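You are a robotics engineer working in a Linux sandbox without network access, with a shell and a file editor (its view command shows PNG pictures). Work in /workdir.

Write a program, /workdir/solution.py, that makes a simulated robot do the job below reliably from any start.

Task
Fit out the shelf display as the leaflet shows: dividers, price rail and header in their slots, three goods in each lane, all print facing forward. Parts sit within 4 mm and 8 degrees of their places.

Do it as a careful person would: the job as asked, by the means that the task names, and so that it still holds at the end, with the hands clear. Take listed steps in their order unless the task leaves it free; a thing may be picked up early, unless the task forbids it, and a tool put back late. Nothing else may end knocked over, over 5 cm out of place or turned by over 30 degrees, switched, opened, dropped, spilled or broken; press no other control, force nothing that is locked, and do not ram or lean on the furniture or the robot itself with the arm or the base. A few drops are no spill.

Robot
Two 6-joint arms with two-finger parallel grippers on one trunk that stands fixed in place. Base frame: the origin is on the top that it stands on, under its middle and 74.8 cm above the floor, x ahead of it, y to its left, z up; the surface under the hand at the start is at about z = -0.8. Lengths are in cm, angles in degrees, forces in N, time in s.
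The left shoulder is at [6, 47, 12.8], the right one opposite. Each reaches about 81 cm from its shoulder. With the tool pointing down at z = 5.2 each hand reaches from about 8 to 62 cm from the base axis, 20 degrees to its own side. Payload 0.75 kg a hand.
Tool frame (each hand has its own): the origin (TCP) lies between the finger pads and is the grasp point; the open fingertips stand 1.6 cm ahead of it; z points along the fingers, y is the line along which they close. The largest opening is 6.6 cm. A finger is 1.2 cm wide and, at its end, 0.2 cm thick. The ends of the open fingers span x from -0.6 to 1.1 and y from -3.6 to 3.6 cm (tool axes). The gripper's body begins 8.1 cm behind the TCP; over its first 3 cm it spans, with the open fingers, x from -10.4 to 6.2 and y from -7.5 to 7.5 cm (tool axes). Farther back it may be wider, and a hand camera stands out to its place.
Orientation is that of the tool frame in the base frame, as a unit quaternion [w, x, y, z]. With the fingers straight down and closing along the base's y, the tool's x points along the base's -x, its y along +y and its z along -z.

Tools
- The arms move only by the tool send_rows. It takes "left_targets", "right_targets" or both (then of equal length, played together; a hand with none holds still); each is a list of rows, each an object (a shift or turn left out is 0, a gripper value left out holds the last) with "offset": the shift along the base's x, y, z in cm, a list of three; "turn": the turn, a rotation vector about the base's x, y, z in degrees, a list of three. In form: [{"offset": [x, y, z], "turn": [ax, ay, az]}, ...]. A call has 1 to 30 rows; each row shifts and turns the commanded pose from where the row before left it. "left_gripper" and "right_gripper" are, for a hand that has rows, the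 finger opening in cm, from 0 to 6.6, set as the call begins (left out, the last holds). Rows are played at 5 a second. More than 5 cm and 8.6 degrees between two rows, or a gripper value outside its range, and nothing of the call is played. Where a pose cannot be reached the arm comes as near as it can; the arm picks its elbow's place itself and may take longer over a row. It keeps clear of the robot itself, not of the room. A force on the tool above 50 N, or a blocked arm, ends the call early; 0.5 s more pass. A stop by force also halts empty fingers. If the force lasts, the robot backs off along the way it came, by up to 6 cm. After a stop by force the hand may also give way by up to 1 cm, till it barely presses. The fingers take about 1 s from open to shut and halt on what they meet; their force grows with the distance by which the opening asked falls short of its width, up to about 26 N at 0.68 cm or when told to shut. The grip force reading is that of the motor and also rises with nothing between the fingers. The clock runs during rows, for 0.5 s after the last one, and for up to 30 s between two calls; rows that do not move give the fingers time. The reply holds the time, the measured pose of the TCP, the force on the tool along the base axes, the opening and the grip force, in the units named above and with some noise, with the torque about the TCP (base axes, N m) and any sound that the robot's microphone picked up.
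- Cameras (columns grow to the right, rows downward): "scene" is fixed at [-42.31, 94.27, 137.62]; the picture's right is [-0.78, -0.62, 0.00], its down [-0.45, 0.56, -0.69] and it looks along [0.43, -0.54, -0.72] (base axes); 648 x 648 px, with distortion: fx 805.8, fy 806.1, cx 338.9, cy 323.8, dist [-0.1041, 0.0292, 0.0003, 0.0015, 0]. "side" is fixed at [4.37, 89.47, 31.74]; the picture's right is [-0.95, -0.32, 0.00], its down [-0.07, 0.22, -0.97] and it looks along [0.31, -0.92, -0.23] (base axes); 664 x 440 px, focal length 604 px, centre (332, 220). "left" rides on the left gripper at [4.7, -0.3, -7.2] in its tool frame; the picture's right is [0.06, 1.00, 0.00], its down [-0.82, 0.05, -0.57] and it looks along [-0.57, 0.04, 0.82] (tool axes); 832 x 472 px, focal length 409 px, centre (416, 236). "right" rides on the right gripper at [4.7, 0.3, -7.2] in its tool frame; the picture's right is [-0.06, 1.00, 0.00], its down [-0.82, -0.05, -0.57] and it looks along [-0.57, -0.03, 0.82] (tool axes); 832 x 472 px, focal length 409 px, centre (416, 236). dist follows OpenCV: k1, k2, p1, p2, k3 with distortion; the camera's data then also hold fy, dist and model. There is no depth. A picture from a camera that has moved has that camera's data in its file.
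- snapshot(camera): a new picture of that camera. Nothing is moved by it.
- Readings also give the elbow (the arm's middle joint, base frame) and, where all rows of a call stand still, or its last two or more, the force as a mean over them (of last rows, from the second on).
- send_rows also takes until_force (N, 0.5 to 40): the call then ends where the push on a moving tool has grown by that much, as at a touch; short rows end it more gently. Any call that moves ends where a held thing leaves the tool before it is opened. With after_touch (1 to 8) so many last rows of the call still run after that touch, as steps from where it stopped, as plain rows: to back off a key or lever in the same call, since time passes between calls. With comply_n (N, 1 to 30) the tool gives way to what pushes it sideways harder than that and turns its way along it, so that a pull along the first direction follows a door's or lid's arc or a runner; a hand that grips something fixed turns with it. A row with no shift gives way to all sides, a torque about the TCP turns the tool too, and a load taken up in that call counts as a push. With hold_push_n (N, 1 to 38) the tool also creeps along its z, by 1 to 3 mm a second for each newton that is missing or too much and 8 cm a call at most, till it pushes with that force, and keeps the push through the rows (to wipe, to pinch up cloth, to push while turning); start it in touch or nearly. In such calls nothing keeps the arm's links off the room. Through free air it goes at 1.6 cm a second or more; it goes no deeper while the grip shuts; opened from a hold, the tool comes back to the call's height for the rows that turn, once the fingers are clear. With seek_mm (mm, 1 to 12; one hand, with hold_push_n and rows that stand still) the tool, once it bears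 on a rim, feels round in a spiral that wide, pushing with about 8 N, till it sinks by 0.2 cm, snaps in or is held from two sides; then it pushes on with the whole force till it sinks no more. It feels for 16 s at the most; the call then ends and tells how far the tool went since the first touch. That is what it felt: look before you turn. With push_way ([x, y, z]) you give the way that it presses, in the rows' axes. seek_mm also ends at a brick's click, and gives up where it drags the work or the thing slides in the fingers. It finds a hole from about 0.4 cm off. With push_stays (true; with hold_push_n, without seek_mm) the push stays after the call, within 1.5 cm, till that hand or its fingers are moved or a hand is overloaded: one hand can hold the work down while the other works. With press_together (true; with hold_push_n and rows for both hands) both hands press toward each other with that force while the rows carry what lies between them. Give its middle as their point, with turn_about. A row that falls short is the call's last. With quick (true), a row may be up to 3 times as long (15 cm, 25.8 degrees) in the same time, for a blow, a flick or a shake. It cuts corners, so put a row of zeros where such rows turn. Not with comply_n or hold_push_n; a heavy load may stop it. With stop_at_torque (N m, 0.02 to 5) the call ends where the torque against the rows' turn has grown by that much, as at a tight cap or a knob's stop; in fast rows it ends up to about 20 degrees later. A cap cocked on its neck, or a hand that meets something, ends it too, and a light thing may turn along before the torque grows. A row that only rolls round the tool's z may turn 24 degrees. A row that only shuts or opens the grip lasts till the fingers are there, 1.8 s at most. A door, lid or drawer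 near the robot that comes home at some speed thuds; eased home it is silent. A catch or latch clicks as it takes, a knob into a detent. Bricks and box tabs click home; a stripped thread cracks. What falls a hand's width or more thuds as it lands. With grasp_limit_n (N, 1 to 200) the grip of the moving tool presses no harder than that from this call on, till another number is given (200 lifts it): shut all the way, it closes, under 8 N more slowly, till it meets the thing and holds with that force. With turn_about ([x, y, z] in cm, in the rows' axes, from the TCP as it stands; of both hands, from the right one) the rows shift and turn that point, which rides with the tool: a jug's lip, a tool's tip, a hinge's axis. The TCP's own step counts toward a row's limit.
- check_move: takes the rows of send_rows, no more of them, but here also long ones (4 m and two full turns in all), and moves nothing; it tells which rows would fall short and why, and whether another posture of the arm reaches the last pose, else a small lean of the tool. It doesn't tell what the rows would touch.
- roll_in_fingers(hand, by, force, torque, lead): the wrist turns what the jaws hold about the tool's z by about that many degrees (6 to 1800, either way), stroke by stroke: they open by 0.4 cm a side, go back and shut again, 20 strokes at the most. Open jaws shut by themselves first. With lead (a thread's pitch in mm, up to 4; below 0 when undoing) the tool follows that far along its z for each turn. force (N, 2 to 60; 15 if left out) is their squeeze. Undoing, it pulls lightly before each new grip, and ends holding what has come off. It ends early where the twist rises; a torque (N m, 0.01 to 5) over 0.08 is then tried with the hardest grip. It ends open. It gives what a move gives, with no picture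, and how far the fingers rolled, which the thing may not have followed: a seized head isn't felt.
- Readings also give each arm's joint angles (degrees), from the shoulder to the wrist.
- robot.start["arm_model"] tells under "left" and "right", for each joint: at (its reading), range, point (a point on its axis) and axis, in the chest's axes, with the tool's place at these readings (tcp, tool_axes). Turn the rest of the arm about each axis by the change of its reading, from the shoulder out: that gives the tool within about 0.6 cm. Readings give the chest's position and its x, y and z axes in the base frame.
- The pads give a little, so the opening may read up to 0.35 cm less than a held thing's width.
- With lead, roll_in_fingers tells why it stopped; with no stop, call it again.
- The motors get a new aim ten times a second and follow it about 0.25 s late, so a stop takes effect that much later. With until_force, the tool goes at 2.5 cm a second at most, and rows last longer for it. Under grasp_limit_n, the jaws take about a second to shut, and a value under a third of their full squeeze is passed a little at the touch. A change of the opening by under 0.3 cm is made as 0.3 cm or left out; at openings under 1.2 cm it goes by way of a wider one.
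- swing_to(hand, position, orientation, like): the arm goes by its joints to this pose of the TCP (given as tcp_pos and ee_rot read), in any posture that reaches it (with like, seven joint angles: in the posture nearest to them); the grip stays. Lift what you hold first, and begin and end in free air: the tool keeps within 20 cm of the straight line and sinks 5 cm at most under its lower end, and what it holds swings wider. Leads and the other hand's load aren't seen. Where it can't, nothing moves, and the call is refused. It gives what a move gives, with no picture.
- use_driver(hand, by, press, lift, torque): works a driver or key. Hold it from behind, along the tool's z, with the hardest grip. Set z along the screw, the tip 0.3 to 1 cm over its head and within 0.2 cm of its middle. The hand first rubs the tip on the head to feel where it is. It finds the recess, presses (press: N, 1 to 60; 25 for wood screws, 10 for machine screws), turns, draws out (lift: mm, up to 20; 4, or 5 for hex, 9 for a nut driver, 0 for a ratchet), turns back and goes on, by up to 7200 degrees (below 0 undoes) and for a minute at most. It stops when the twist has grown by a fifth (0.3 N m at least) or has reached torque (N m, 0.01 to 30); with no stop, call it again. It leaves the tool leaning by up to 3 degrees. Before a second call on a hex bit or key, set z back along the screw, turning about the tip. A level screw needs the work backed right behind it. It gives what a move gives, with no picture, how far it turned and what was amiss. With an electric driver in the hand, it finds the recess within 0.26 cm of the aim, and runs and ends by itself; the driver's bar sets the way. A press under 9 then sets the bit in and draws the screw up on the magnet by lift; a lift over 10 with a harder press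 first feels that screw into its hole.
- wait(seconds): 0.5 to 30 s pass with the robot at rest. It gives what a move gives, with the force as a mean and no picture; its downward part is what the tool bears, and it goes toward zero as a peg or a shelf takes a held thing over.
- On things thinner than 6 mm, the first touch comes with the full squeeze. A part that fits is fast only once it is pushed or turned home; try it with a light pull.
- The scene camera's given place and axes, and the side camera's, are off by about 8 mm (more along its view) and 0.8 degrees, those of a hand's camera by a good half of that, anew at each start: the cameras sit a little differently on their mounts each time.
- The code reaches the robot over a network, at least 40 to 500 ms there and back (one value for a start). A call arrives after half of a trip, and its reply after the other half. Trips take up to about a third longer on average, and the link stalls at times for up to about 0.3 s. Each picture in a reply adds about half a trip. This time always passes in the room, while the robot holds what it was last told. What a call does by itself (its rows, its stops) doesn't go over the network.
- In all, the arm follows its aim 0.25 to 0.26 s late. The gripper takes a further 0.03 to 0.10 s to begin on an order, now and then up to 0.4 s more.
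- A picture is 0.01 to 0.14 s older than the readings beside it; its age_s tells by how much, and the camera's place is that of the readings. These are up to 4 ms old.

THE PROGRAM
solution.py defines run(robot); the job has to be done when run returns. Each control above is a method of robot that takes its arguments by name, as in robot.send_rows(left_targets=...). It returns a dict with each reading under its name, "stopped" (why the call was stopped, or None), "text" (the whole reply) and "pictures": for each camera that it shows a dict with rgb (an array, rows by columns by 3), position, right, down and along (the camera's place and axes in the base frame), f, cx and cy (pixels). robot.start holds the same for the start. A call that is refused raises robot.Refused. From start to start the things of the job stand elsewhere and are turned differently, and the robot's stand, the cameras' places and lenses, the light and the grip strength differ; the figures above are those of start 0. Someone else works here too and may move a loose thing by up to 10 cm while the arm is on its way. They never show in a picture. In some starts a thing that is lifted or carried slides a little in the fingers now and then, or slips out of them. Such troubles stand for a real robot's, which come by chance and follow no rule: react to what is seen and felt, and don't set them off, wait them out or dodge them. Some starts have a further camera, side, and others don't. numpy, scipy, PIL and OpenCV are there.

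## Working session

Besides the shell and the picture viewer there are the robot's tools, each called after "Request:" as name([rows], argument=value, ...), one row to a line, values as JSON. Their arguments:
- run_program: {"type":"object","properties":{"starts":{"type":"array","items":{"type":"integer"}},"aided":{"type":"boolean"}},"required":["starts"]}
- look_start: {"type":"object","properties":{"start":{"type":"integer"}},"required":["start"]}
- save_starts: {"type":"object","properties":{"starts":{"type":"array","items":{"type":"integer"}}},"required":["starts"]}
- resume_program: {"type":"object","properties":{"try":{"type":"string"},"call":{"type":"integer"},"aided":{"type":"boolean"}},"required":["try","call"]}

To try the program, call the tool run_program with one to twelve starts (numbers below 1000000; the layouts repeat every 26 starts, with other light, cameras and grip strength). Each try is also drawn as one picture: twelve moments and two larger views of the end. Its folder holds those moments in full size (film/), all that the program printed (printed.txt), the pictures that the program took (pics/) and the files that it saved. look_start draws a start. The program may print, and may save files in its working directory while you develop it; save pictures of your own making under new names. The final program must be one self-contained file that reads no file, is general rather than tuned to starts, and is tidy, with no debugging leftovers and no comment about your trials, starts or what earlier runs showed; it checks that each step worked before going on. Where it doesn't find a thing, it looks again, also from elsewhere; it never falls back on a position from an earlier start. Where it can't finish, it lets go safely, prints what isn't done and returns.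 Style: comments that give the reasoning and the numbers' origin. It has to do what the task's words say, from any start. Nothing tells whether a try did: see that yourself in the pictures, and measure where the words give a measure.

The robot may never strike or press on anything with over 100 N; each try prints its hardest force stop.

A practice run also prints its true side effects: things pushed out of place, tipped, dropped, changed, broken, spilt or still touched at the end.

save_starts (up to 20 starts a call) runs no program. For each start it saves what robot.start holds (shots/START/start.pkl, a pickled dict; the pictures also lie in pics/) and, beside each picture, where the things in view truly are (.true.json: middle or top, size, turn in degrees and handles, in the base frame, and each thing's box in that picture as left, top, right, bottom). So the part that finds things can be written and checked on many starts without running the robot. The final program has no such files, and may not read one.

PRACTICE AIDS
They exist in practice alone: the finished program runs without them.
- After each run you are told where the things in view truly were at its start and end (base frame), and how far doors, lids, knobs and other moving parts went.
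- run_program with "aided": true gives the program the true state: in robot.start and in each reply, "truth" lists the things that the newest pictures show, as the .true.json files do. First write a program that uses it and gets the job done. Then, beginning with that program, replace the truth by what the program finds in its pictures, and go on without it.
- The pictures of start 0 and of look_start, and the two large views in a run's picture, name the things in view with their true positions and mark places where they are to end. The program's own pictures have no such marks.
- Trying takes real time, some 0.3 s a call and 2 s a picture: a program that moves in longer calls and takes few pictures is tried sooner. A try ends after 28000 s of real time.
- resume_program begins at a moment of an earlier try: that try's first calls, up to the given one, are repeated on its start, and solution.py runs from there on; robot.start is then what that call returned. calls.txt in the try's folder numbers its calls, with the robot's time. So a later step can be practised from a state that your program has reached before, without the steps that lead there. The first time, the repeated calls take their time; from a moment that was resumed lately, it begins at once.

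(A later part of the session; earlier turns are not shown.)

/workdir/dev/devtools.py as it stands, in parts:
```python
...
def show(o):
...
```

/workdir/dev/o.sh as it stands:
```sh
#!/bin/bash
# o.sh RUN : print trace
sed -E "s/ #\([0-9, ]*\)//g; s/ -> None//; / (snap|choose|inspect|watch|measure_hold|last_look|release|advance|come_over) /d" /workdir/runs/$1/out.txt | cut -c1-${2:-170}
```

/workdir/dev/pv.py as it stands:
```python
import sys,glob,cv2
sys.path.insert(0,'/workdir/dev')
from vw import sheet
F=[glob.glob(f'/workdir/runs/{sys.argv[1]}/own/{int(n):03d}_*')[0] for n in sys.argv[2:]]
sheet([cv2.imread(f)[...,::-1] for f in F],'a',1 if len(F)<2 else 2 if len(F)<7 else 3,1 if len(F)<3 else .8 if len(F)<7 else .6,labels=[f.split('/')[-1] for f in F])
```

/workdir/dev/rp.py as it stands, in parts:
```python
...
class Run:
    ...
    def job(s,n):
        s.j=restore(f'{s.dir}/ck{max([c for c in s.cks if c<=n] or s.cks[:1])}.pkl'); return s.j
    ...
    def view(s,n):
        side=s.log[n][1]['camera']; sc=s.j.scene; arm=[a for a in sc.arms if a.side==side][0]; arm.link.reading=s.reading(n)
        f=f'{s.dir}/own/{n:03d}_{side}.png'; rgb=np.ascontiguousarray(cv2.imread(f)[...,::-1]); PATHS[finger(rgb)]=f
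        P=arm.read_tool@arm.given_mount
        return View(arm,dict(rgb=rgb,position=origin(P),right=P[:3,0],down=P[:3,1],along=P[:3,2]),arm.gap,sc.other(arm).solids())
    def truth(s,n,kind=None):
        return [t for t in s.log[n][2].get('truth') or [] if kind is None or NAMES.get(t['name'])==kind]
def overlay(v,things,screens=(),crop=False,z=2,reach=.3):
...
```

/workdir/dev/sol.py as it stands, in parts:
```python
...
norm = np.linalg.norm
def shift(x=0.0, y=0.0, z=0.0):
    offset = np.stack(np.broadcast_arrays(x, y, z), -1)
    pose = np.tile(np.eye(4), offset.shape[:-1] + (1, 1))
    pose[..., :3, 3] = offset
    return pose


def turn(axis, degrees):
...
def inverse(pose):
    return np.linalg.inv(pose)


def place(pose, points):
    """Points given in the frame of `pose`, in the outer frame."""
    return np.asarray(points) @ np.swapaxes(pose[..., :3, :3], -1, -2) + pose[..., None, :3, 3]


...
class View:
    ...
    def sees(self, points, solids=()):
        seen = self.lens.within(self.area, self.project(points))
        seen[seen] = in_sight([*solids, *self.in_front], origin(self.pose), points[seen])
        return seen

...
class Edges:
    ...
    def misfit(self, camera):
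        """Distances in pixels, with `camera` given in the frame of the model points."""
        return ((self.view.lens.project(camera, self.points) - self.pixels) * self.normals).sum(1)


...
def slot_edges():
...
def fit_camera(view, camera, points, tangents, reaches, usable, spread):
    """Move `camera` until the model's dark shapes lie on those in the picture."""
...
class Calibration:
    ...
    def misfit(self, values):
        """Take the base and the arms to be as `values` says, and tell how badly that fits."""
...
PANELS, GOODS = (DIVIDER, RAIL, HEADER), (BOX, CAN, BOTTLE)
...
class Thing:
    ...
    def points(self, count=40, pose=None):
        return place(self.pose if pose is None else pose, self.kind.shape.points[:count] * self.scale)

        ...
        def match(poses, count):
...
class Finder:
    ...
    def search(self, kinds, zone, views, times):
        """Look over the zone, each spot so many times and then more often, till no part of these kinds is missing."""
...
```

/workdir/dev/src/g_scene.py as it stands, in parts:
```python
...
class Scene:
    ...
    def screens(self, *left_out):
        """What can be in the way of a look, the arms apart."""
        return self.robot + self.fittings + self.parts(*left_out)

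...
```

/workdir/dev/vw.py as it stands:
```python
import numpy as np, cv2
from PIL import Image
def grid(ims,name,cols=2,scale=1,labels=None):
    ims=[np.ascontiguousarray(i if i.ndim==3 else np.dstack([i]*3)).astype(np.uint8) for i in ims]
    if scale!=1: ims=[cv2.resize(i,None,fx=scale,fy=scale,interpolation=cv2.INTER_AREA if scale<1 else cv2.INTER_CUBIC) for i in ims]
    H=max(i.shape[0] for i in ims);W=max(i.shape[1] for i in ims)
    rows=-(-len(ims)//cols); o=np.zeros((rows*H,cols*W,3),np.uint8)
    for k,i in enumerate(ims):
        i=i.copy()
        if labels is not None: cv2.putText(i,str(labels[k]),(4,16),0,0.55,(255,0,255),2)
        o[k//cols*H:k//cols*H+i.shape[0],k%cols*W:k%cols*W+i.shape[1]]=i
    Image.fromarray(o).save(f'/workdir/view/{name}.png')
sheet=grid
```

View /workdir/view/a.png

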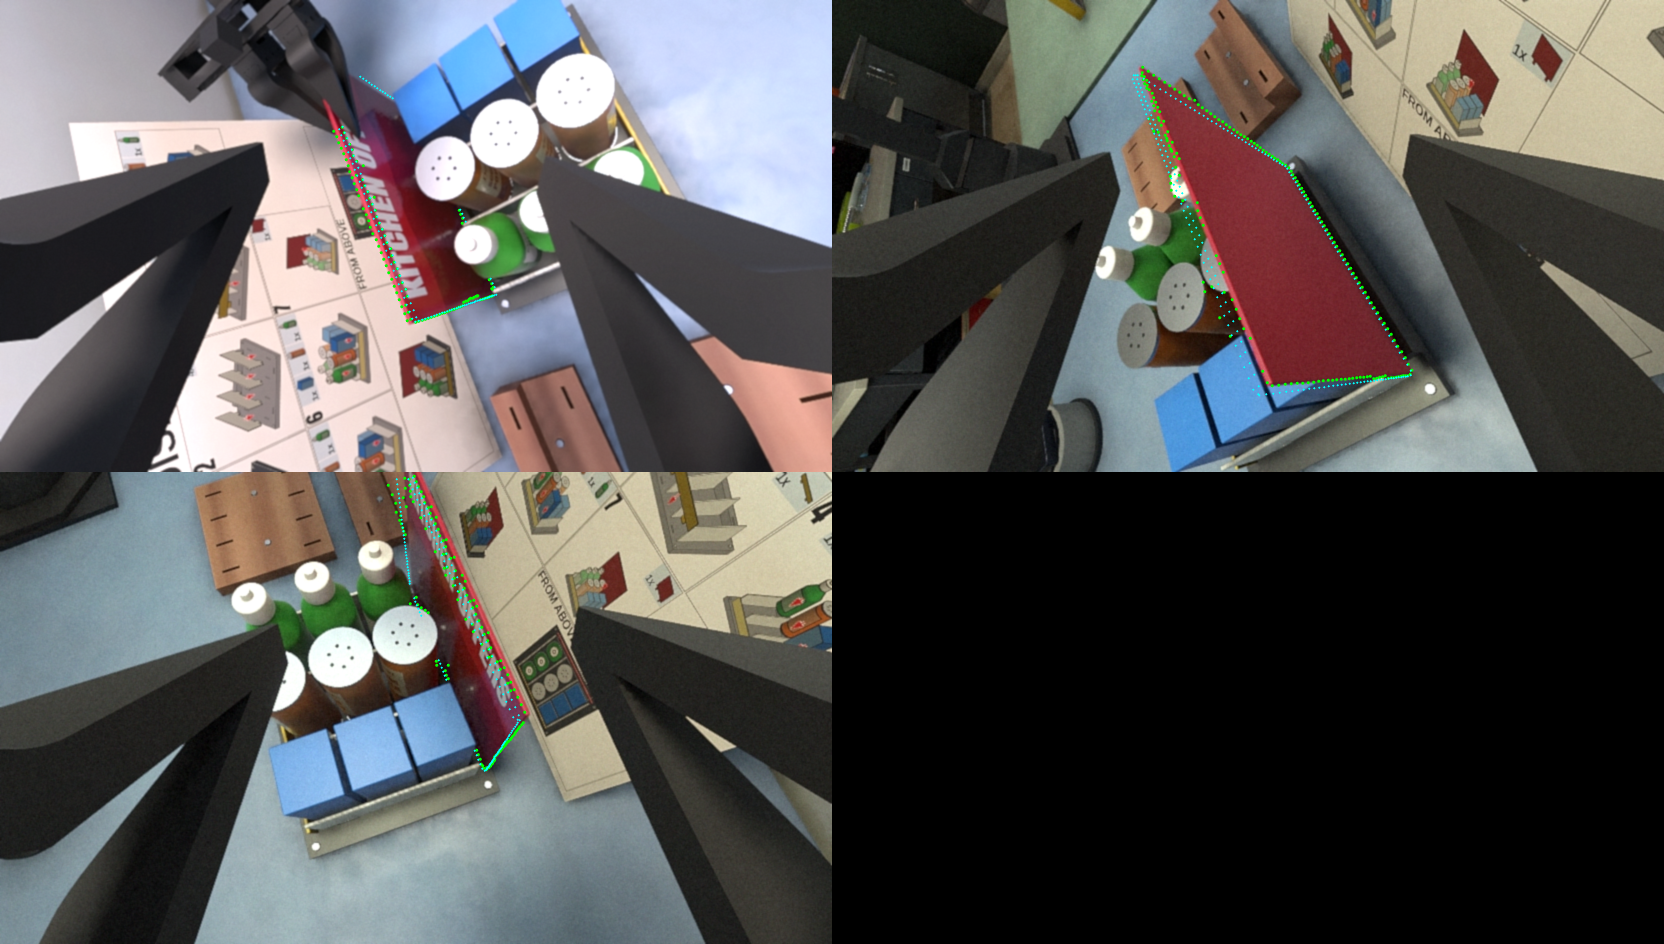

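```bash
cd /workdir/dev; for s in 0 3 7 9 17 21; do echo == $s; ./o.sh 022_start$s 150 | grep -E "^(OFF|SETBACK)| insert " | grep -vE "OFF (box|can|bottle)" | sed -E 's/ +/ /g'; done
```

```text
== 0
SETBACK 71 no way to get a divider to its place
SETBACK 76 no way to get a divider to its place
SETBACK 81 no way to get a divider to its place
== 3
 72-90 insert right <35.40 -7.08 1.38 h95.0 l0.0> 
OFF divider [ 0.09 -0.06 0.05 -0.27 0. -0.1 ]
 110-143 insert left <34.80 -0.26 1.38 h95.0 l0.0> (0.7s)
OFF divider [-0.04 -0.08 0.07 -0.12 -0.05 -0.14]
 162-183 insert left <34.21 6.57 1.38 h95.0 l0.0> 
OFF divider [ 0.07 0.07 0.01 0.02 0.13 -0.09]
 206-235 insert left <33.62 13.40 1.38 h95.0 l0.0> (0.6s)
OFF divider [-0.04 0.03 0.03 0.12 0.2 -0.01]
SETBACK 249 the left arm stopped: stopped in row 10 (left hand): the force on the tool passed its limit at 50 N (the readings are from after the stop)
SETBACK 282 something holds the right hand up
SETBACK 297 something holds the right hand up
== 7
 92-109 insert right <31.84 -9.95 1.39 h104.1 l0.0> 
OFF divider [ 0.04 0.01 -0.03 -0.27 0.08 -0.07]
 128-181 insert left <30.27 -3.65 1.39 h104.1 l0.0> -> !! Setback('the divider does not go into its slots') (1.0s)
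SETBACK 181 the divider does not go into its slots
 184-218 insert left <30.27 -3.65 1.39 h104.1 l0.0> -> !! Setback('the divider does not go into its slots') (0.8s)
SETBACK 218 the divider does not go into its slots
 221-252 insert left <30.27 -3.65 1.39 h104.1 l0.0> (0.6s)
OFF divider [ 0.02 0.09 0. -0.12 -0.94 -0.18]
 271-290 insert left <28.69 2.64 1.39 h104.1 l0.0> 
OFF divider [-0.02 0.08 -0.02 0.06 0.02 0.09]
 310-339 insert left <27.11 8.94 1.39 h104.1 l0.0> (0.6s)
 354-370 insert left <27.11 8.94 1.39 h104.1 l0.0> 
OFF divider [ 0.03 0.07 -0.15 -0.2 -0.11 0.01]
 408-454 insert right <21.75 -2.44 1.39 h14.1 l0.0> -> !! Setback('the tabs of the price rail miss their slots') (1.1s)
SETBACK 454 the tabs of the price rail miss their slots
SETBACK 457 no way to get a price rail to its place
SETBACK 458 no way to get a price rail to its place
== 9
 96-117 insert right <34.43 -10.15 1.57 h93.8 l0.0> 
OFF divider [ 0.01 -0.01 0.15 -0.13 -1. -0.15]
 138-159 insert left <33.99 -3.48 1.57 h93.8 l0.0> 
OFF divider [-0.02 -0.01 0.02 -0.13 0.23 -0.01]
 181-200 insert left <33.54 3.19 1.57 h93.8 l0.0> 
OFF divider [-0.02 -0.02 -0.14 -0.04 0.14 -0.3 ]
 218-239 insert left <33.09 9.87 1.57 h93.8 l0.0> 
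OFF divider [-0.03 0.04 -0.2 -0.31 -0.1 0.01]
SETBACK 253 the left arm stopped: stopped in row 8 (left hand): the force on the tool passed its limit at 69 N (the readings are from after the stop);
 289-339 insert right <25.58 -0.69 1.57 h3.8 l0.0> -> !! Setback('the tabs of the price rail miss their slots') (1.0s)
SETBACK 339 the tabs of the price rail miss their slots
 342-358 insert right <25.58 -0.69 1.57 h3.8 l0.0> 
OFF price rail [ 0.08 0.04 0.06 -0.08 -1.21 -0.04]
SETBACK 448 the fingers found no hold on a box
SETBACK 548 the fingers found no hold on a box
SETBACK 659 not found: 1 x box
== 17
 96-114 insert right <30.02 -21.38 1.46 h76.9 l0.0> 
OFF divider [ 0.03 -0.08 -0.12 -0.46 -0.01 0.06]
 144-161 insert right <31.45 -15.21 1.46 h76.9 l0.0> 
OFF divider [ 0.02 -0.04 -0.14 -0.18 0.15 -0.06]
 181-213 insert left <32.88 -9.05 1.46 h76.9 l0.0> -> !! Setback('something holds the left hand up') (0.6s)
SETBACK 213 something holds the left hand up
 216-237 insert left <32.88 -9.05 1.46 h76.9 l0.0> 
OFF divider [ 0.05 0.05 -0.08 -0.62 -0.64 -0.07]
 255-286 insert left <34.31 -2.88 1.46 h76.9 l0.0> (0.6s)
 305-322 insert right <34.31 -2.88 1.46 h76.9 l0.0> 
OFF divider [ 0.1 -0.14 -0.14 -0.13 -0.26 -0.07]
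SETBACK 335 the left arm stopped: stopped in row 11 (left hand): the force on the tool passed its limit at 63 N (the readings are from after the stop)
SETBACK 345 the left arm stopped: stopped in row 12 (left hand): the force on the tool passed its limit at 59 N (the readings are from after the stop)
SETBACK 355 the left arm stopped: stopped in row 11 (left hand): the force on the tool passed its limit at 58 N (the readings are from after the stop)
== 21
 92-117 insert right <36.61 -16.10 0.84 h85.2 l0.0> (0.5s)
OFF divider [-0.02 -0.01 0.03 0.11 0.32 -0.03]
 151-172 insert right <37.19 -9.27 0.84 h85.2 l0.0> 
OFF divider [ 0.02 -0.07 -0.01 -0.13 -0.05 -0.14]
 191-232 insert left <37.76 -2.43 0.84 h85.2 l0.0> (0.8s)
 250-306 insert right <37.76 -2.43 0.84 h85.2 l0.0> -> !! Setback('the tabs of the divider miss their slots') (0.9s)
SETBACK 306 the tabs of the divider miss their slots
 310-345 insert right <37.76 -2.43 0.84 h85.2 l0.0> (0.7s)
OFF divider [ 0.1 -0.09 0.03 -0.52 2.87 -0.08]
 363-381 insert left <38.34 4.40 0.84 h85.2 l0.0> 
OFF divider [ 0.05 0.08 -0.05 -0.01 0.11 -0.07]
 418-440 insert right <29.09 -5.15 0.84 h-4.8 l0.0> 
OFF price rail [-0.02 -0.01 0.04 -0.15 0.61 0.04]
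 825-864 insert right <46.28 -6.59 2.92 h-4.8 l0.0> (1.2s)
 882-936 insert right <46.28 -6.59 2.92 h-4.8 l0.0> -> !! Setback('the tabs of the header miss their slots') (1.1s)
SETBACK 936 the tabs of the header miss their slots
 939-996 insert right <46.28 -6.59 2.92 h-4.8 l0.0> -> !! Setback('the tabs of the header miss their slots') (1.1s)
SETBACK 996 the tabs of the header miss their slots
 999-1018 insert right <46.28 -6.59 2.92 h-4.8 l0.0> -> !! Setback('the header does not go into its slots') (0.7s)
SETBACK 1018 the header does not go into its slots
```

```bash
cd /workdir/dev; cat > tl.py <<'EOF'
"""tl.py RUN a b kind: timeline of a held part: estimates and truth, both in the goal's frame of the last insert"""
from rp import *
R=Run(sys.argv[1]); a,b=int(sys.argv[2]),int(sys.argv[3]); kind=sys.argv[4]
j=R.job(a); s=j.scene; arms={x.side:x for x in s.arms}
est={}
for l in open(R.dir+'/out.txt'):
    m=re.match(r' *(\d+)-(\d+) +locate .* -> (.*)',l)
    if m: est[int(m[2])]=m[3]
for n in range(a,b+1):
    name,args,r=R.log[n]
    if name=='send_rows':
        side='left' if 'left_targets' in args else 'right'; A=arms[side]; A.link.reading=r; rows=args[side+'_targets']; last=A
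        if len(sys.argv)>5 or R.log[n+1][0]!='send_rows' or np.abs(np.sum([x['offset'] for x in rows],0)).max()>.7: print(n,side[0],'d',np.sum([x['offset'] for x in rows],0),show(A.tool),'F',np.round(r[side+'_force']).astype(int),r[side+'_finger_gap'],r['stopped'] or '')
    elif n in est:
        T=R.truth(n,kind)+R.truth(n-1,kind); p=np.array(re.search(r'<(\S+) (\S+) (\S+)',est[n]).groups(),float)
        t=min(T,key=lambda t:norm(np.array(t['centre'][:2])-p[:2]))
        print(n,'EST',est[n],'TRUE',t['centre'],t['yaw']+90,t['tilt'],t['foot_top_z'])
EOF
python tl.py 022_start7 120 181 divider; python pv.py 022_start7 132 133 142 173 180 181
```

```text
120 l d [9.78 4.15 1.52] <17.99 20.56 16.92 h-162.7 l159.5> F [ 0  0 -1] 6.6 
121 l d [ 0.14  0.24 -7.89] <18.13 20.49 9.78 h-164.8 l159.5> F [ 0 -1  1] 6.6 
122 EST [0.680,0.680] <18.81 20.82 1.26 h104.0 l0.2>  TRUE [17.8, 20.9, 3.3] 104.0 0 [0.4, 6.3]
124 l d [ 0.16  0.19 -1.05] <18.23 20.67 8.82 h-165.9 l160.0> F [-1  0  2] 2.04 
125 l d [-0.07 -0.03 -3.65] <18.28 20.68 5.13 h-165.0 l159.8> F [ 0 -1  1] 2.04 
127 l d [-0.08 -0.47  4.69] <18.24 20.65 8.96 h-163.3 l159.9> F [ 0  0 -3] 0.17 
128 l d [-0.18  0.28 12.02] <18.24 20.72 20.94 h-162.9 l159.8> F [ 0  0 -2] 0.17 
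129 l d [ 11.   -24.36  -3.25] <29.16 -3.96 17.83 h-162.3 l160.1> F [-2  8 -3] 0.17 
130 l d [ -0.07  -0.03 -10.16] <29.14 -3.85 7.07 h-160.6 l160.3> F [ 1 -4 -1] 0.17 
131 r d [-7.43 -8.29  0.43] <32.32 -24.15 20.46 h-156.5 l145.7> F [2 1 0] 6.6 
133 EST [0.412,0.412] <29.20 -3.62 3.20 h102.5 l2.0>  TRUE [28.6, -3.6, 5.3] 104.0 1 [2.2, 8.4]
134 l d [0.8  0.04 0.23] <29.71 -3.80 6.66 h-168.2 l160.9> F [ 2 -8 -1] 0.17 
140 l d [ 0.03  0.02 -1.45] <30.27 -3.86 6.29 h-174.6 l160.5> F [ 0 -5  4] 0.17 
141 l d [-0.1  -0.3   2.86] <30.26 -3.74 7.47 h-172.0 l160.4> F [ 2 -4 -1] 0.17 
143 EST [0.522,0.522] <30.37 -3.68 3.58 h103.8 l1.5>  TRUE [29.7, -3.5, 5.7] 106.0 2 [2.6, 8.7]
144 l d [-0.74 -0.09 -1.22] <29.73 -3.84 7.69 h-169.2 l161.5> F [-2  7 -1] 0.17 
147 l d [ 0.76  0.18 -0.29] <30.20 -3.75 6.94 h-167.9 l161.3> F [-2  5  0] 0.17 
152 l d [-0.02  0.24 -0.71] <30.33 -3.76 6.92 h-167.2 l161.4> F [ 0 -2  0] 0.17 
153 l d [ 0.02  0.05 -1.56] <30.25 -3.90 6.23 h-170.1 l161.1> F [ 0 -2  9] 0.17 
154 l d [ 0.04 -0.38  3.38] <30.23 -3.79 7.03 h-167.4 l161.1> F [ 0  0 -3] 0.17 
156 EST [0.495,0.495] <30.32 -3.64 3.13 h103.9 l2.0>  TRUE [29.7, -3.5, 5.2] 106.0 1 [2.2, 8.3]
157 l d [-0.2   0.46 -0.82] <29.87 -3.61 6.75 h-166.6 l163.1> F [ 1 -3 -1] 0.17 
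158 l d [ 0.5  -0.02 -1.15] <30.17 -3.60 6.79 h-166.8 l162.8> F [-2  7 -1] 0.17 
160 l d [-0.06  0.07 -1.87] <30.31 -3.66 6.09 h-171.5 l162.7> F [-3  5  3] 0.17 
161 l d [-0.11 -0.36  3.21] <30.30 -3.58 6.88 h-168.5 l162.6> F [ 0 -1 -3] 0.17 
163 EST [0.544,0.544] <30.26 -3.39 2.98 h104.7 l1.1>  TRUE [29.7, -3.3, 5.1] 107.0 2 [1.9, 8.3]
165 l d [ 0.86  0.35 -0.73] <30.28 -3.97 6.72 h-177.0 l162.2> F [ 2 -6  0] 0.17 
166 l d [-0.04  0.03 -1.88] <30.26 -4.08 6.23 h-179.1 l162.0> F [-1  0  6] 0.17 
167 l d [-0.23 -0.48  3.42] <30.33 -4.02 7.23 h-176.3 l161.9> F [ 0  0 -2] 0.17 
169 EST [0.446,0.446] <30.41 -3.88 3.31 h104.6 l1.9>  TRUE [29.8, -3.8, 5.4] 107.0 2 [2.4, 8.5]
170 l d [-0.19  0.75 -0.76] <29.83 -3.48 7.00 h-173.3 l163.7> F [ 0  0 -1] 0.17 
171 l d [ 0.46  0.08 -1.38] <30.25 -3.47 6.89 h-175.8 l163.6> F [-1  3  0] 0.17 
172 l d [-0.19  0.04 -1.34] <30.25 -3.54 6.09 h-179.0 l163.5> F [0 2 4] 0.17 
173 l d [ 0.16 -0.49 -0.55] <30.35 -3.69 6.06 h179.4 l163.4> F [-4  6 11] 0.2 
175 EST [0.464,0.464] <30.31 -3.68 2.17 h104.4 l0.9>  TRUE [29.7, -3.5, 4.3] 107.0 2 [1.0, 7.5]
176 l d [-0.22  0.18 -0.82] <30.36 -3.76 6.03 h179.4 l162.6> F [-5 11 16] 0.2 
178 EST [0.487,0.487] <30.37 -3.69 2.19 h104.4 l0.4>  TRUE [29.7, -3.5, 4.3] 107.0 2 [1.0, 7.5]
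179 l d [-0.08  0.01 -0.54] <30.36 -3.77 6.00 h170.3 l161.3> F [-5  6 21] 0.24 
181 EST [0.462,0.462] <30.42 -3.82 2.13 h104.2 l1.5>  TRUE [29.8, -3.6, 4.3] 107.0 2 [1.0, 7.5]Traceback (most recent call last):
  File "/workdir/dev/pv.py", line 4, in <module>
    F=[glob.glob(f'/workdir/runs/{sys.argv[1]}/own/{int(n):03d}_*')[0] for n in sys.argv[2:]]
       ~~~~~~~~~~~~~~~~~~~~~~~~~~~~~~~~~~~~~~~~~~~~~~~~~~~~~~~~~~~~^^^
IndexError: list index out of range
```

```bash
cd /workdir/dev; cat > ov.py <<'EOF'
"""ov.py RUN kind n...: overlay of the estimate made at call n on the views it used"""
from rp import *
R=Run(sys.argv[1]); kind=[k for k in PANELS+GOODS if k.name.endswith(sys.argv[2])][0]
ims=[];L=[]
for n in map(int,sys.argv[3:]):
    j=R.job(n); s=j.scene
    l=[l for l in open(R.dir+'/out.txt') if re.match(rf' *\d+-{n} +locate',l)][-1]
    V=[R.view(int(k)) for k in re.findall(r'(\d+)_(?:left|right)',l)]
    x,y,z,h,le=map(float,re.findall(r'<(\S+) (\S+) (\S+) h(\S+) l(\S+)>',l)[-1])
    T=Thing(kind,shift(x,y,z)@turn(Z,h),s.scale)
    for v in V: ims.append(overlay(v,[T],s.fittings,reach=.3)); L.append(show(v))
sheet(ims,'a',2,.45,labels=L)
EOF
python ov.py 022_start7 divider 133 175
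```

```text
(no output)
```

View /workdir/view/a.png

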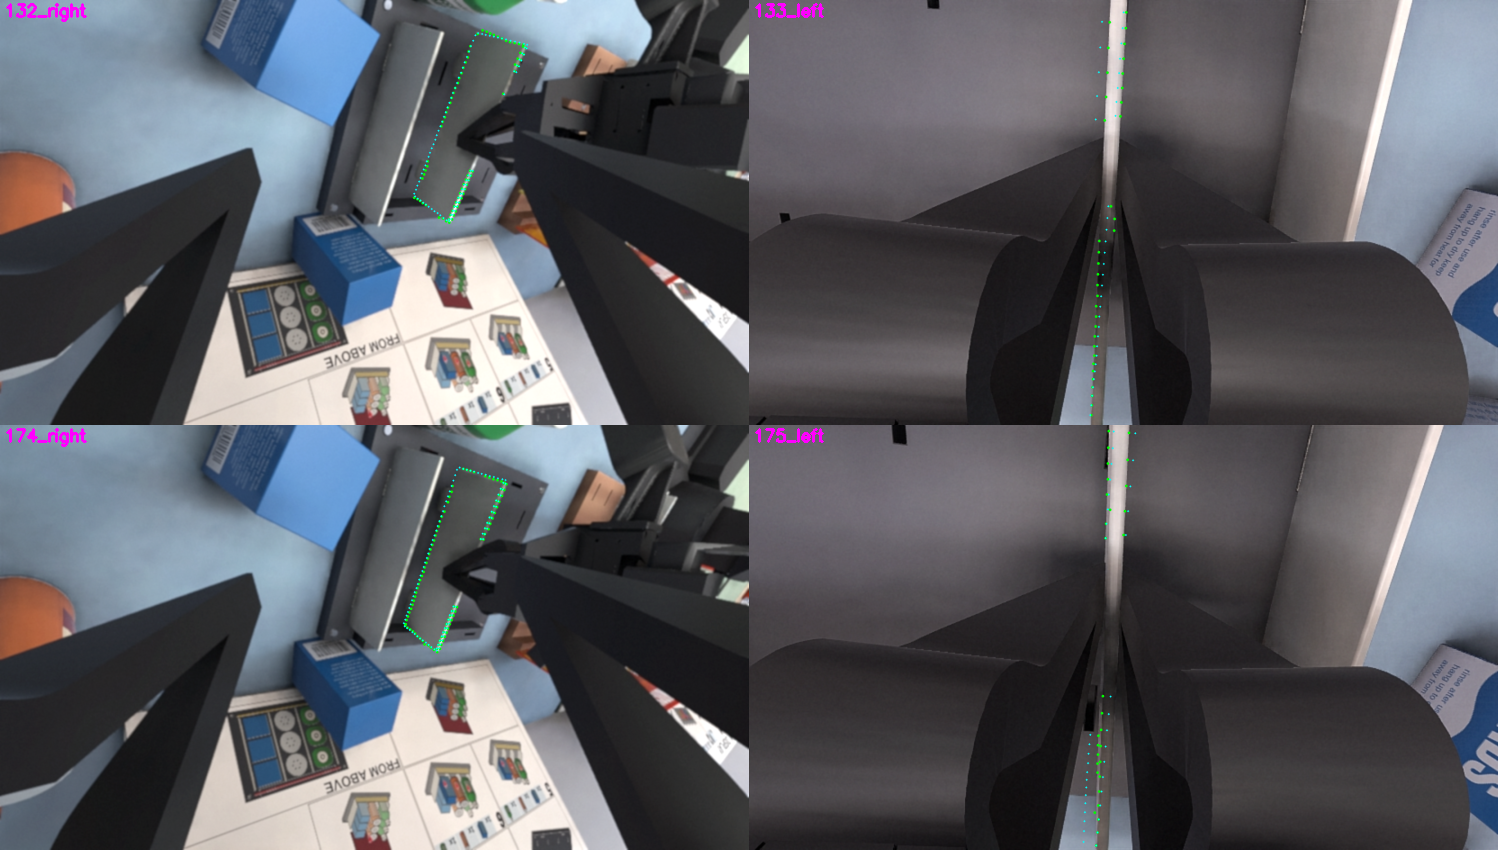

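```bash
cd /workdir/dev; cat > t17.py <<'EOF'
from rp import *
P,T=slot_edges()
for st in (3,7,9,17,21):
    R=Run(f'022_start{st}'); out=[]
    for n,(name,a,r) in R.log.items():
        if name!='snapshot' or n>460: continue
        if not hasattr(R,'j') or max([c for c in R.cks if c<=n] or R.cks[:1])!=cur: cur=max([c for c in R.cks if c<=n] or R.cks[:1]); s=R.job(n).scene
        v=R.view(n); cam=inverse(s.display)@v.pose; cam[:3,3]/=s.scale
        seen=v.sees(place(s.display,P*s.scale),s.screens())
        if seen.sum()<12: continue
        c2,e=fit_camera(v,cam,P[seen],T[seen],(6,4,2.5,2),v.area,np.array([.3,.3,.3,.5,.5,.5]))
        if len(e.points)<.8*seen.sum() or np.median(np.abs(e.misfit(c2)))>.4: continue
        c=e.points.mean(0); d=(place(c2@inverse(cam),[c])[0]-c)
        out.append(f"{n}{v.arm.side[0]}{'H' if v.gap<1 else ''}:{len(e.points)}:{10*norm(d):.1f}")
    print(st,' '.join(out))
EOF
python t17.py
```

```text
3 4l:165:0.8 6l:146:0.7 9r:188:0.3 11r:192:0.6 14l:192:0.9 16l:189:0.4 19l:192:0.7 22l:192:1.1 25r:189:0.7 27r:192:0.7 29r:192:0.5 31r:192:0.6 34l:158:0.6 36l:16:0.6 43r:38:1.5 45l:111:0.6 53l:35:1.1 61lH:67:0.5 63r:167:1.2 66r:105:0.7 77l:55:0.6 78rH:45:2.0 93r:124:1.7 95r:79:1.6 98l:70:0.9 100l:133:0.8 104l:19:0.9 148r:97:0.6 151l:17:0.6 153l:103:0.9 188l:87:0.8 210r:46:0.2 217r:46:0.2 224r:46:0.3 238l:83:1.8 246l:26:8.0 271lH:36:1.7
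7 6l:168:1.1 8l:163:0.6 13r:192:0.5 15r:192:0.4 18l:192:1.0 20l:192:1.2 22l:192:1.2 26l:192:1.4 30r:190:0.4 33r:166:1.0 36r:191:1.2 40r:177:0.7 47l:141:3.1 56r:48:2.8 58r:57:3.2 64r:82:2.0 66l:126:2.6 68l:10:4.3 80lH:90:1.8 83r:181:2.3 87r:76:0.5 97l:151:1.8 98rH:32:0.4 104l:126:1.8 105rH:16:1.0 112r:152:1.3 116l:111:2.6 122l:16:2.3 169lH:24:1.0 181lH:14:1.4 218lH:15:1.7 256r:94:0.8 259l:18:3.4 278lH:12:1.3 295l:84:1.4 314r:74:1.7 320r:75:1.7 327r:73:1.9 358r:62:1.7 380l:41:3.3 398lH:38:1.3 415rH:14:2.9 454rH:10:1.9
9 4l:192:0.2 6l:176:1.2 9r:192:0.8 12r:186:0.6 16l:192:1.3 20l:173:0.5 23l:192:1.0 26l:192:0.5 30r:192:0.8 32r:191:1.1 35r:192:0.5 38r:192:0.8 41l:29:1.6 54r:37:0.8 58r:83:0.7 64r:64:0.9 66r:81:1.2 68l:67:1.1 86lH:96:2.1 90r:52:0.9 101l:123:1.0 102rH:35:1.5 113rH:17:1.1 120r:142:0.5 122r:124:1.3 124l:51:0.9 126l:144:1.6 144lH:19:1.6 161r:131:0.7 165r:80:0.9 168l:16:2.1 170l:48:0.6 205l:79:2.0 207l:16:0.7 209l:34:1.2 453r:16:0.8 458r:41:3.9 460r:57:1.3
17 4l:165:0.9 6l:192:0.4 10r:118:0.7 12r:174:0.4 14r:162:0.7 17l:190:0.8 19l:185:0.9 21l:185:0.7 23l:182:0.3 26r:178:1.0 30r:192:0.9 34r:192:1.6 37r:192:1.2 40l:96:2.6 63r:20:1.4 69r:96:0.8 73l:96:1.8 87r:192:1.2 89r:181:0.6 102l:96:0.3 103rH:44:2.1 110rH:20:3.2 117r:123:0.5 119r:44:2.9 121l:164:1.2 136r:142:0.8 138r:151:0.5 149l:128:1.0 150rH:47:0.5 157rH:54:0.7 166r:71:1.8 168l:74:1.0 173l:12:2.7 186lH:37:1.4 198lH:34:1.5 221lH:30:1.5 233lH:23:1.9 241r:103:1.5 259r:99:1.5 268r:92:1.6 269lH:15:2.0 275r:100:1.5 276lH:15:1.9 327r:38:1.2 329l:14:2.1
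21 4l:192:0.4 6l:192:0.6 9r:189:0.9 12r:192:0.7 15l:180:0.6 19l:192:0.5 22l:192:0.5 25l:192:0.9 30r:190:0.5 32r:192:0.7 34r:192:0.6 37r:192:0.9 41l:96:1.4 43r:16:2.5 45r:87:1.6 53r:54:0.7 59r:16:2.2 63r:58:1.5 65l:61:1.8 79lH:100:1.0 81r:140:0.9 86r:99:0.6 97l:100:0.8 105l:100:0.8 120r:178:1.0 122r:46:0.6 139lH:46:1.2 141r:99:2.3 143r:118:0.9 156l:128:0.4 175r:107:1.0 177r:139:2.1 179l:99:0.4 181l:48:1.2 201r:79:0.5 202lH:43:1.0 209lH:43:0.9 216lH:44:0.9 222lH:50:0.5 255l:95:0.2 256rH:14:1.2 263l:96:0.4 274l:95:0.3 285rH:20:1.3 292rH:17:1.2 299rH:14:1.3 314l:64:0.6 315rH:18:1.6 321l:64:0.6 322rH:11:1.3 327l:64:0.5 334l:64:0.6 348r:115:1.8 350r:88:1.4 352l:49:1.8 367r:47:1.0 388l:22:2.3 391l:34:4.3 409r:91:2.3 445r:42:3.4
```

```bash
cd /workdir/dev; python tl.py 022_start21 825 863 header all | cut -c1-150; python ov.py 022_start21 header 813 834
```

```text
825 l d [0.07 5.4  3.29] <37.68 4.98 40.76 h86.4 l119.0> F [ 5 -4  4] 1.62 
826 l d [-0.11  3.67  2.63] <37.60 8.61 43.18 h87.1 l118.5> F [ 1 -2  1] 1.62 
827 l d [  8.09  31.17 -10.79] <45.53 39.70 32.54 h-37.2 l169.5> F [ 5 -1  3] 1.62 
828 r d [-0.1  -0.37  3.4 ] <36.38 -10.15 41.28 h-93.4 l140.9> F [-4 -2 -6] 0.22 
829 r d [10.25 -1.6  -5.04] <46.39 -11.60 36.13 h-95.1 l140.2> F [-6 -3 -5] 0.22 
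830 r d [  0.19   0.29 -12.39] <46.74 -11.51 23.07 h-93.2 l140.9> F [4 2 1] 0.22 
831 l d [0. 0. 0.] <45.49 39.75 32.51 h-35.2 l169.7> F [ 4 -1  3] 6.55 
832 l d [ -7.05 -37.15   2.68] <38.32 3.17 35.51 h136.5 l134.8> F [-4  4 -3] 6.55 
834 EST [0.527,0.527] <47.07 -6.80 6.96 h-4.8 l0.8>  TRUE [47.2, -6.5, 14.4] -5.0 1 [3.8, 24.9]
835 r d [-0.54  0.26 -0.92] <46.42 -11.46 22.10 h-91.6 l140.5> F [4 3 0] 0.22 
836 r d [-0.05 -0.21  0.6 ] <46.34 -11.56 22.50 h-92.8 l140.4> F [5 2 0] 0.22 
837 r d [-0.56  0.16 -0.13] <45.78 -11.52 22.45 h-92.6 l140.3> F [5 3 0] 0.22 
838 r d [ 0.24 -0.23 -0.11] <45.82 -11.53 22.38 h-93.5 l140.2> F [4 3 0] 0.22 
839 r d [0.34 0.29 0.09] <45.90 -11.46 22.61 h-94.5 l140.0> F [-2 -2 -3] 0.22 
840 r d [-0.17 -0.3  -0.82] <45.83 -11.50 22.49 h-94.0 l140.0> F [2 1 0] 0.22 
841 r d [ 0.05  0.13 -1.29] <45.92 -11.28 22.07 h-94.9 l139.1> F [4 2 8] 0.22 
842 r d [-0.04  0.18  3.55] <45.91 -11.31 23.36 h-95.2 l139.0> F [ 0  1 -4] 0.22 
844 EST [0.462,0.462] <46.39 -6.54 7.29 h-5.1 l0.6>  TRUE [46.4, -6.2, 14.7] -5.0 1 [4.2, 25.2]
845 r d [ 0.66 -0.49 -2.21] <46.29 -11.56 22.96 h-94.7 l138.2> F [0 1 2] 0.22 
846 r d [-1.07  0.38  0.75] <45.78 -11.52 22.46 h-94.3 l138.5> F [6 3 0] 0.22 
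847 r d [ 0.82 -0.17 -0.6 ] <45.75 -11.50 22.55 h-94.5 l138.4> F [-5 -2 -2] 0.22 
848 r d [-0.03 -0.01 -0.24] <45.89 -11.46 22.58 h-94.9 l138.3> F [-1  0  0] 0.22 
849 r d [-0.16 -0.03 -0.3 ] <45.78 -11.52 22.17 h-92.6 l138.9> F [-2 -1 -2] 0.22 
850 r d [-0.26 -0.16  1.11] <45.85 -11.50 22.42 h-94.5 l138.4> F [5 3 0] 0.22 
851 r d [ 0.19  0.23 -2.35] <46.10 -11.42 22.04 h-94.7 l137.3> F [ 3  0 10] 0.22 
852 r d [0.01 0.1  3.87] <46.07 -11.41 23.32 h-94.5 l137.4> F [ 0  1 -4] 0.22 
854 EST [0.478,0.478] <46.48 -6.47 7.36 h-4.9 l0.0>  TRUE [46.5, -6.2, 14.8] -5.0 0 [4.3, 25.2]
855 r d [ 0.69 -0.32 -2.57] <46.43 -11.60 22.62 h-93.8 l137.5> F [0 0 1] 0.22 
856 r d [-1.08  0.36  0.97] <46.08 -11.47 22.29 h-94.5 l137.3> F [5 3 0] 0.22 
857 r d [ 0.21 -0.36  0.02] <45.97 -11.54 22.28 h-94.5 l137.4> F [5 3 0] 0.22 
858 r d [ 0.34  0.18 -2.31] <46.08 -11.51 21.29 h-94.1 l137.4> F [0 1 0] 0.22 
859 r d [-0.31  0.28 -2.89] <46.17 -11.49 18.92 h-95.5 l137.0> F [ 2 -3  9] 0.22 
861 EST [0.463,0.463] <46.45 -6.58 3.02 h-5.0 l0.5>  TRUE [46.6, -6.3, 10.4] -5.0 1 [-0.1, 20.8]
862 r d [ 0.46 -0.1   1.54] <46.14 -11.50 18.92 h-95.2 l136.9> F [-2 -1 -2] 0.22 
863 r d [0. 0. 0.] <46.15 -11.50 18.94 h-95.2 l136.9> F [-2 -1 -2] 1.62 
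```

View /workdir/view/a.png

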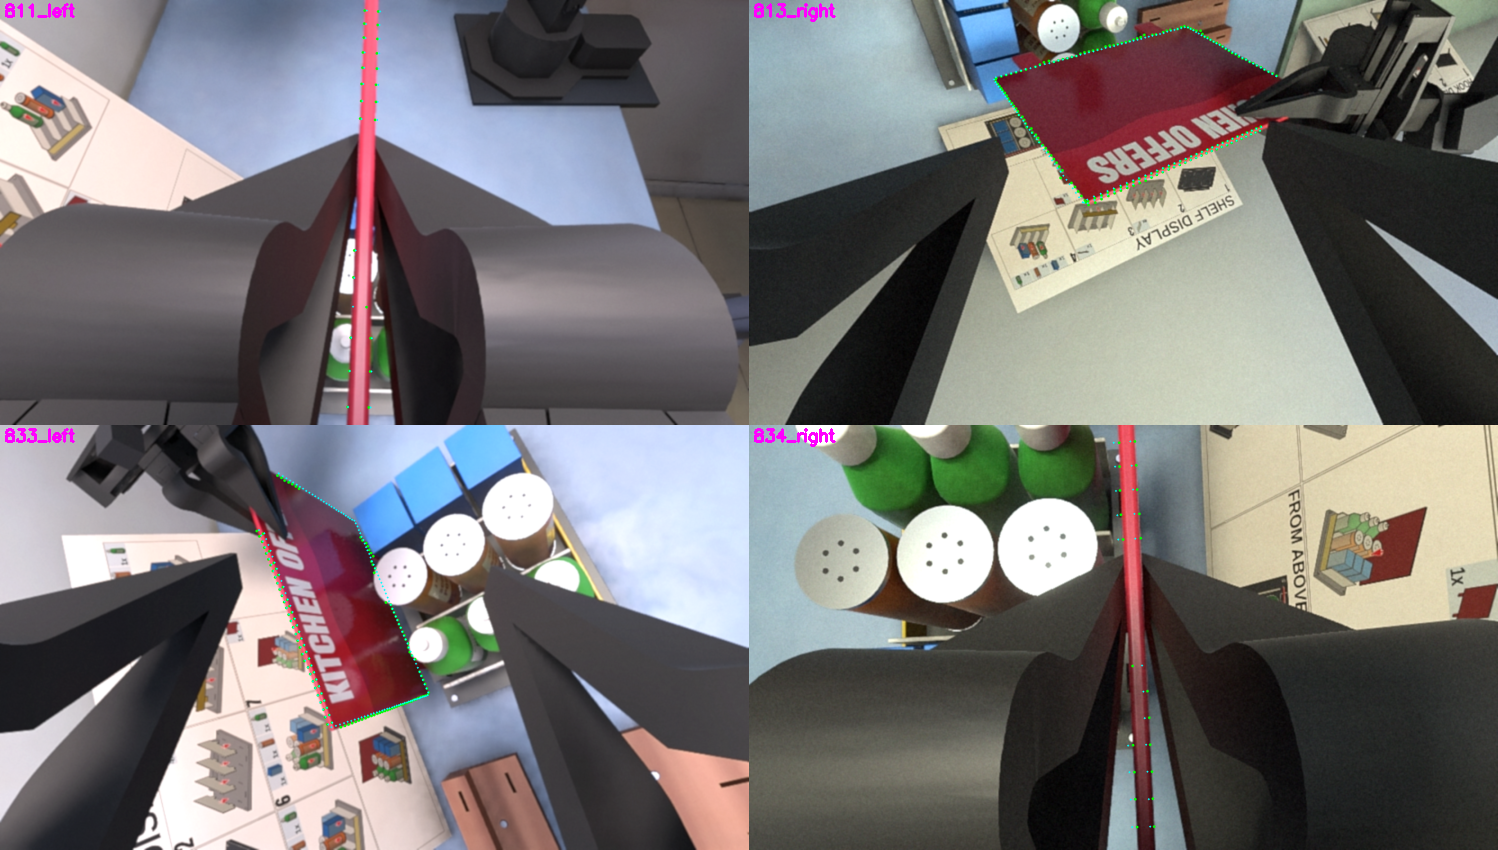

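```bash
cd /workdir/dev; grep -E "plan price" ../runs/022_start9/out.txt ../runs/022_start7/out.txt ../runs/022_start21/out.txt | sed -E 's/.*-> //' | cut -c1-200; python tl.py 022_start9 289 358 "price rail" | cut -c1-150 | grep -E "EST|F \[ *-?[0-9]+ +-?[0-9]+ +([4-9]|[12][0-9])\]"; echo;  python tl.py 022_start7 408 454 "price rail" | cut -c1-150 | grep -E "EST|F \[ *-?[0-9]+ +-?[0-9]+ +([4-9]|[12][0-9])\]"; for a in "7 330 346" "17 278 294" "21 222 240"; do set -- $a; echo $a; python tl.py 022_start$1 $2 $3 divider | grep EST; done
```

```text
[9.013,[left,<0.00 7.45 1.90 h90.0 l130.0>,0.304,1.210],<37.95 -13.48 19.83 h16.1 l3.9>,[right,<0.00 -0.35 2.42 h0.0 l180.0>,0.304,0.000]] 
[8.889,[left,<0.00 9.64 2.03 h90.0 l140.0>,0.304,2.151],<35.88 -6.60 19.23 h4.3 l5.6>,[right,<0.00 -0.35 2.42 h0.0 l180.0>,0.304,0.000]] 
[5.721,[left,<0.00 9.64 2.03 h90.0 l140.0>,0.304,2.151],<27.07 -3.78 23.29 h1.6 l13.1>,[right,<0.00 -0.35 2.42 h0.0 l180.0>,0.304,0.000]] 
[1.475,[right,<0.00 -0.35 2.42 h0.0 l180.0>,0.304,0.000],None,None] 
[3.312,[right,<0.01 -0.82 2.49 h-76.3 l173.8>,0.304,0.000],None,None] 
[11.451,[left,<0.00 9.42 1.85 h90.0 l130.0>,0.295,2.151],<15.50 2.01 22.08 h-10.5 l5.4>,[right,<0.00 0.22 2.42 h90.0 l170.0>,0.295,0.000]] 
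[7.272,[left,<0.00 9.42 1.85 h90.0 l130.0>,0.295,2.151],<22.62 2.66 21.53 h-4.1 l1.6>,[right,<0.00 0.22 2.42 h90.0 l170.0>,0.295,0.000]] 
[2.167,[right,<0.00 0.22 2.42 h90.0 l170.0>,0.295,0.000],None,None] 
[inf,[right,<0.01 -2.82 2.51 h98.8 l165.5>,0.295,0.000],None,None] 
[inf,[right,<0.01 -2.82 2.51 h98.8 l165.5>,0.295,0.000],None,None] 
[9.423,[left,<0.00 9.86 2.08 h90.0 l140.0>,0.312,2.151],<24.35 0.61 23.31 h2.2 l21.8>,[right,<0.00 -0.35 2.47 h0.0 l180.0>,0.312,0.000]] 
[6.023,[left,<0.00 9.86 2.08 h90.0 l140.0>,0.312,2.151],<26.41 -14.98 22.58 h6.7 l1.2>,[right,<0.00 -0.35 2.47 h0.0 l180.0>,0.312,0.000]] 
[1.757,[right,<0.00 -0.35 2.47 h0.0 l180.0>,0.312,0.000],None,None] 
296 EST [0.538,0.538] <25.09 -0.96 4.56 h4.0 l0.7>  TRUE [24.9, 0.1, 5.3] 4.0 1 [3.2, 7.3]
301 r d [-0.11  0.14 -1.18] <25.61 -0.36 5.30 h-109.7 l179.4> F [ 0 -3  9] 0.2 
304 EST [0.577,0.577] <25.65 -0.75 3.61 h3.7 l1.0>  TRUE [25.5, 0.3, 4.3] 3.0 1 [2.3, 6.4]
308 r d [ 0.07  0.05 -1.13] <25.65 -0.32 5.27 h-81.2 l178.4> F [ 0  0 13] 0.2 
311 EST [0.552,0.552] <25.63 -0.63 3.79 h3.7 l0.6>  TRUE [25.4, 0.5, 4.5] 3.0 0 [2.6, 6.5]
317 r d [-0.27 -0.18 -1.49] <25.70 -0.40 5.29 h-74.5 l177.5> F [-1 -3  9] 0.2 
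320 EST [0.550,0.550] <25.70 -0.70 3.70 h3.8 l0.6>  TRUE [25.5, 0.4, 4.4] 3.0 0 [2.5, 6.4]
324 r d [-0.06 -0.32 -2.62] <25.52 -0.39 5.28 h-76.4 l176.6> F [ 0 -1 14] 0.2 
327 EST [0.545,0.545] <25.55 -0.51 3.96 h3.8 l0.6>  TRUE [25.4, 0.6, 4.7] 3.0 0 [2.7, 6.7]
330 r d [-0.36 -0.15 -1.55] <25.97 -0.31 5.27 h-88.8 l175.4> F [-1 -2  8] 0.2 
333 EST [0.613,0.613] <26.01 0.62 4.04 h3.7 l1.3>  TRUE [25.8, 0.7, 4.8] 3.0 0 [2.8, 6.8]
336 r d [-0.38 -0.21 -1.56] <25.41 -1.43 5.27 h-69.5 l174.5> F [ 0 -2 14] 0.2 
339 EST [0.571,0.571] <25.38 -0.63 4.02 h3.4 l0.6>  TRUE [25.2, -0.5, 4.7] 3.0 1 [2.8, 6.7]
347 EST [0.585,0.585] <24.80 -0.65 4.27 h4.0 l0.5>  TRUE [24.7, -0.5, 5.1] 3.0 1 [3.0, 7.2]
352 r d [-0.05  0.05 -0.86] <25.78 -1.47 4.16 h-78.5 l174.3> F [ 1 -4 12] 0.2 
354 EST [0.740,0.740] <25.71 -0.64 1.53 h3.8 l0.3>  TRUE [25.6, -0.6, 2.4] 3.0 0 [0.4, 4.3]

415 EST [0.604,0.604] <21.05 -2.33 4.44 h14.3 l0.9>  TRUE [20.4, -2.7, 5.5] 14.0 1 [3.5, 7.5]
418 r d [-0.56 -0.29 -1.54] <21.70 -2.47 4.81 h107.6 l168.7> F [ 0 -4 14] 0.17 
421 EST [0.595,0.595] <21.35 -0.88 3.27 h14.2 l0.8>  TRUE [21.1, -2.9, 4.3] 14.0 1 [2.4, 6.3]
425 r d [-0.07 -0.1  -1.26] <22.11 -4.06 4.82 h114.9 l168.2> F [ 0 -3 14] 0.17 
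428 EST [0.525,0.525] <21.76 -2.52 3.47 h13.9 l0.6>  TRUE [21.6, -4.5, 4.5] 14.0 1 [2.6, 6.5]
431 r d [-0.33 -0.41 -1.59] <22.35 -4.00 4.80 h108.3 l167.4> F [-1 -3 15] 0.17 
434 EST [0.550,0.550] <22.14 -2.81 3.34 h13.7 l0.6>  TRUE [21.8, -4.3, 4.4] 14.0 1 [2.4, 6.4]
437 r d [-0.54 -0.36 -1.61] <21.94 -3.59 4.83 h111.5 l167.1> F [ 0 -3 12] 0.17 
440 EST [0.569,0.569] <21.64 -1.96 3.55 h13.9 l0.6>  TRUE [21.4, -3.9, 4.6] 14.0 1 [2.7, 6.6]
444 r d [-0.4   0.06 -2.2 ] <22.37 -3.96 4.79 h112.0 l166.5> F [-1 -3  9] 0.17 
447 EST [0.522,0.522] <22.08 -2.29 3.47 h14.0 l0.5>  TRUE [21.9, -4.2, 4.5] 14.0 1 [2.6, 6.5]
451 r d [-0.1  -0.45 -1.67] <21.95 -4.06 4.81 h105.2 l165.8> F [ 0 -3 13] 0.17 
454 EST [0.507,0.507] <21.43 -1.36 3.46 h14.0 l1.3>  TRUE [21.5, -4.4, 4.5] 14.0 0 [2.6, 6.5]
7 330 346
335 EST [0.570,0.570] <27.05 9.08 1.27 h104.1 l0.3>  TRUE [26.4, 9.2, 3.3] 104.0 0 [0.4, 6.3]
344 EST [0.890,0.890] <26.92 8.98 0.96 h104.0 l0.7>  TRUE [26.4, 9.2, 3.3] 104.0 0 [0.4, 6.3]
17 278 294
282 EST [0.674,0.674] <34.26 -2.76 1.21 h75.2 l1.4>  TRUE [34.3, -2.7, 3.3] 77.0 0 [0.3, 6.2]
291 EST [0.867,0.867] <34.27 -2.78 1.19 h76.4 l1.4>  TRUE [34.3, -2.7, 3.2] 77.0 0 [0.3, 6.2]
21 222 240
222 EST [0.575,0.575] <37.78 -2.71 3.23 h85.1 l0.3>  TRUE [37.9, -2.6, 5.4] 85.0 2 [2.3, 8.6]
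228 EST [0.639,0.639] <37.85 -2.45 0.87 h84.8 l0.4>  TRUE [37.9, -2.3, 3.0] 85.0 0 [-0.2, 6.2]
239 EST [0.874,0.874] <37.81 -2.48 0.75 h85.7 l5.1>  TRUE [37.9, -2.5, 3.0] 85.0 6 [-0.1, 6.2]
```

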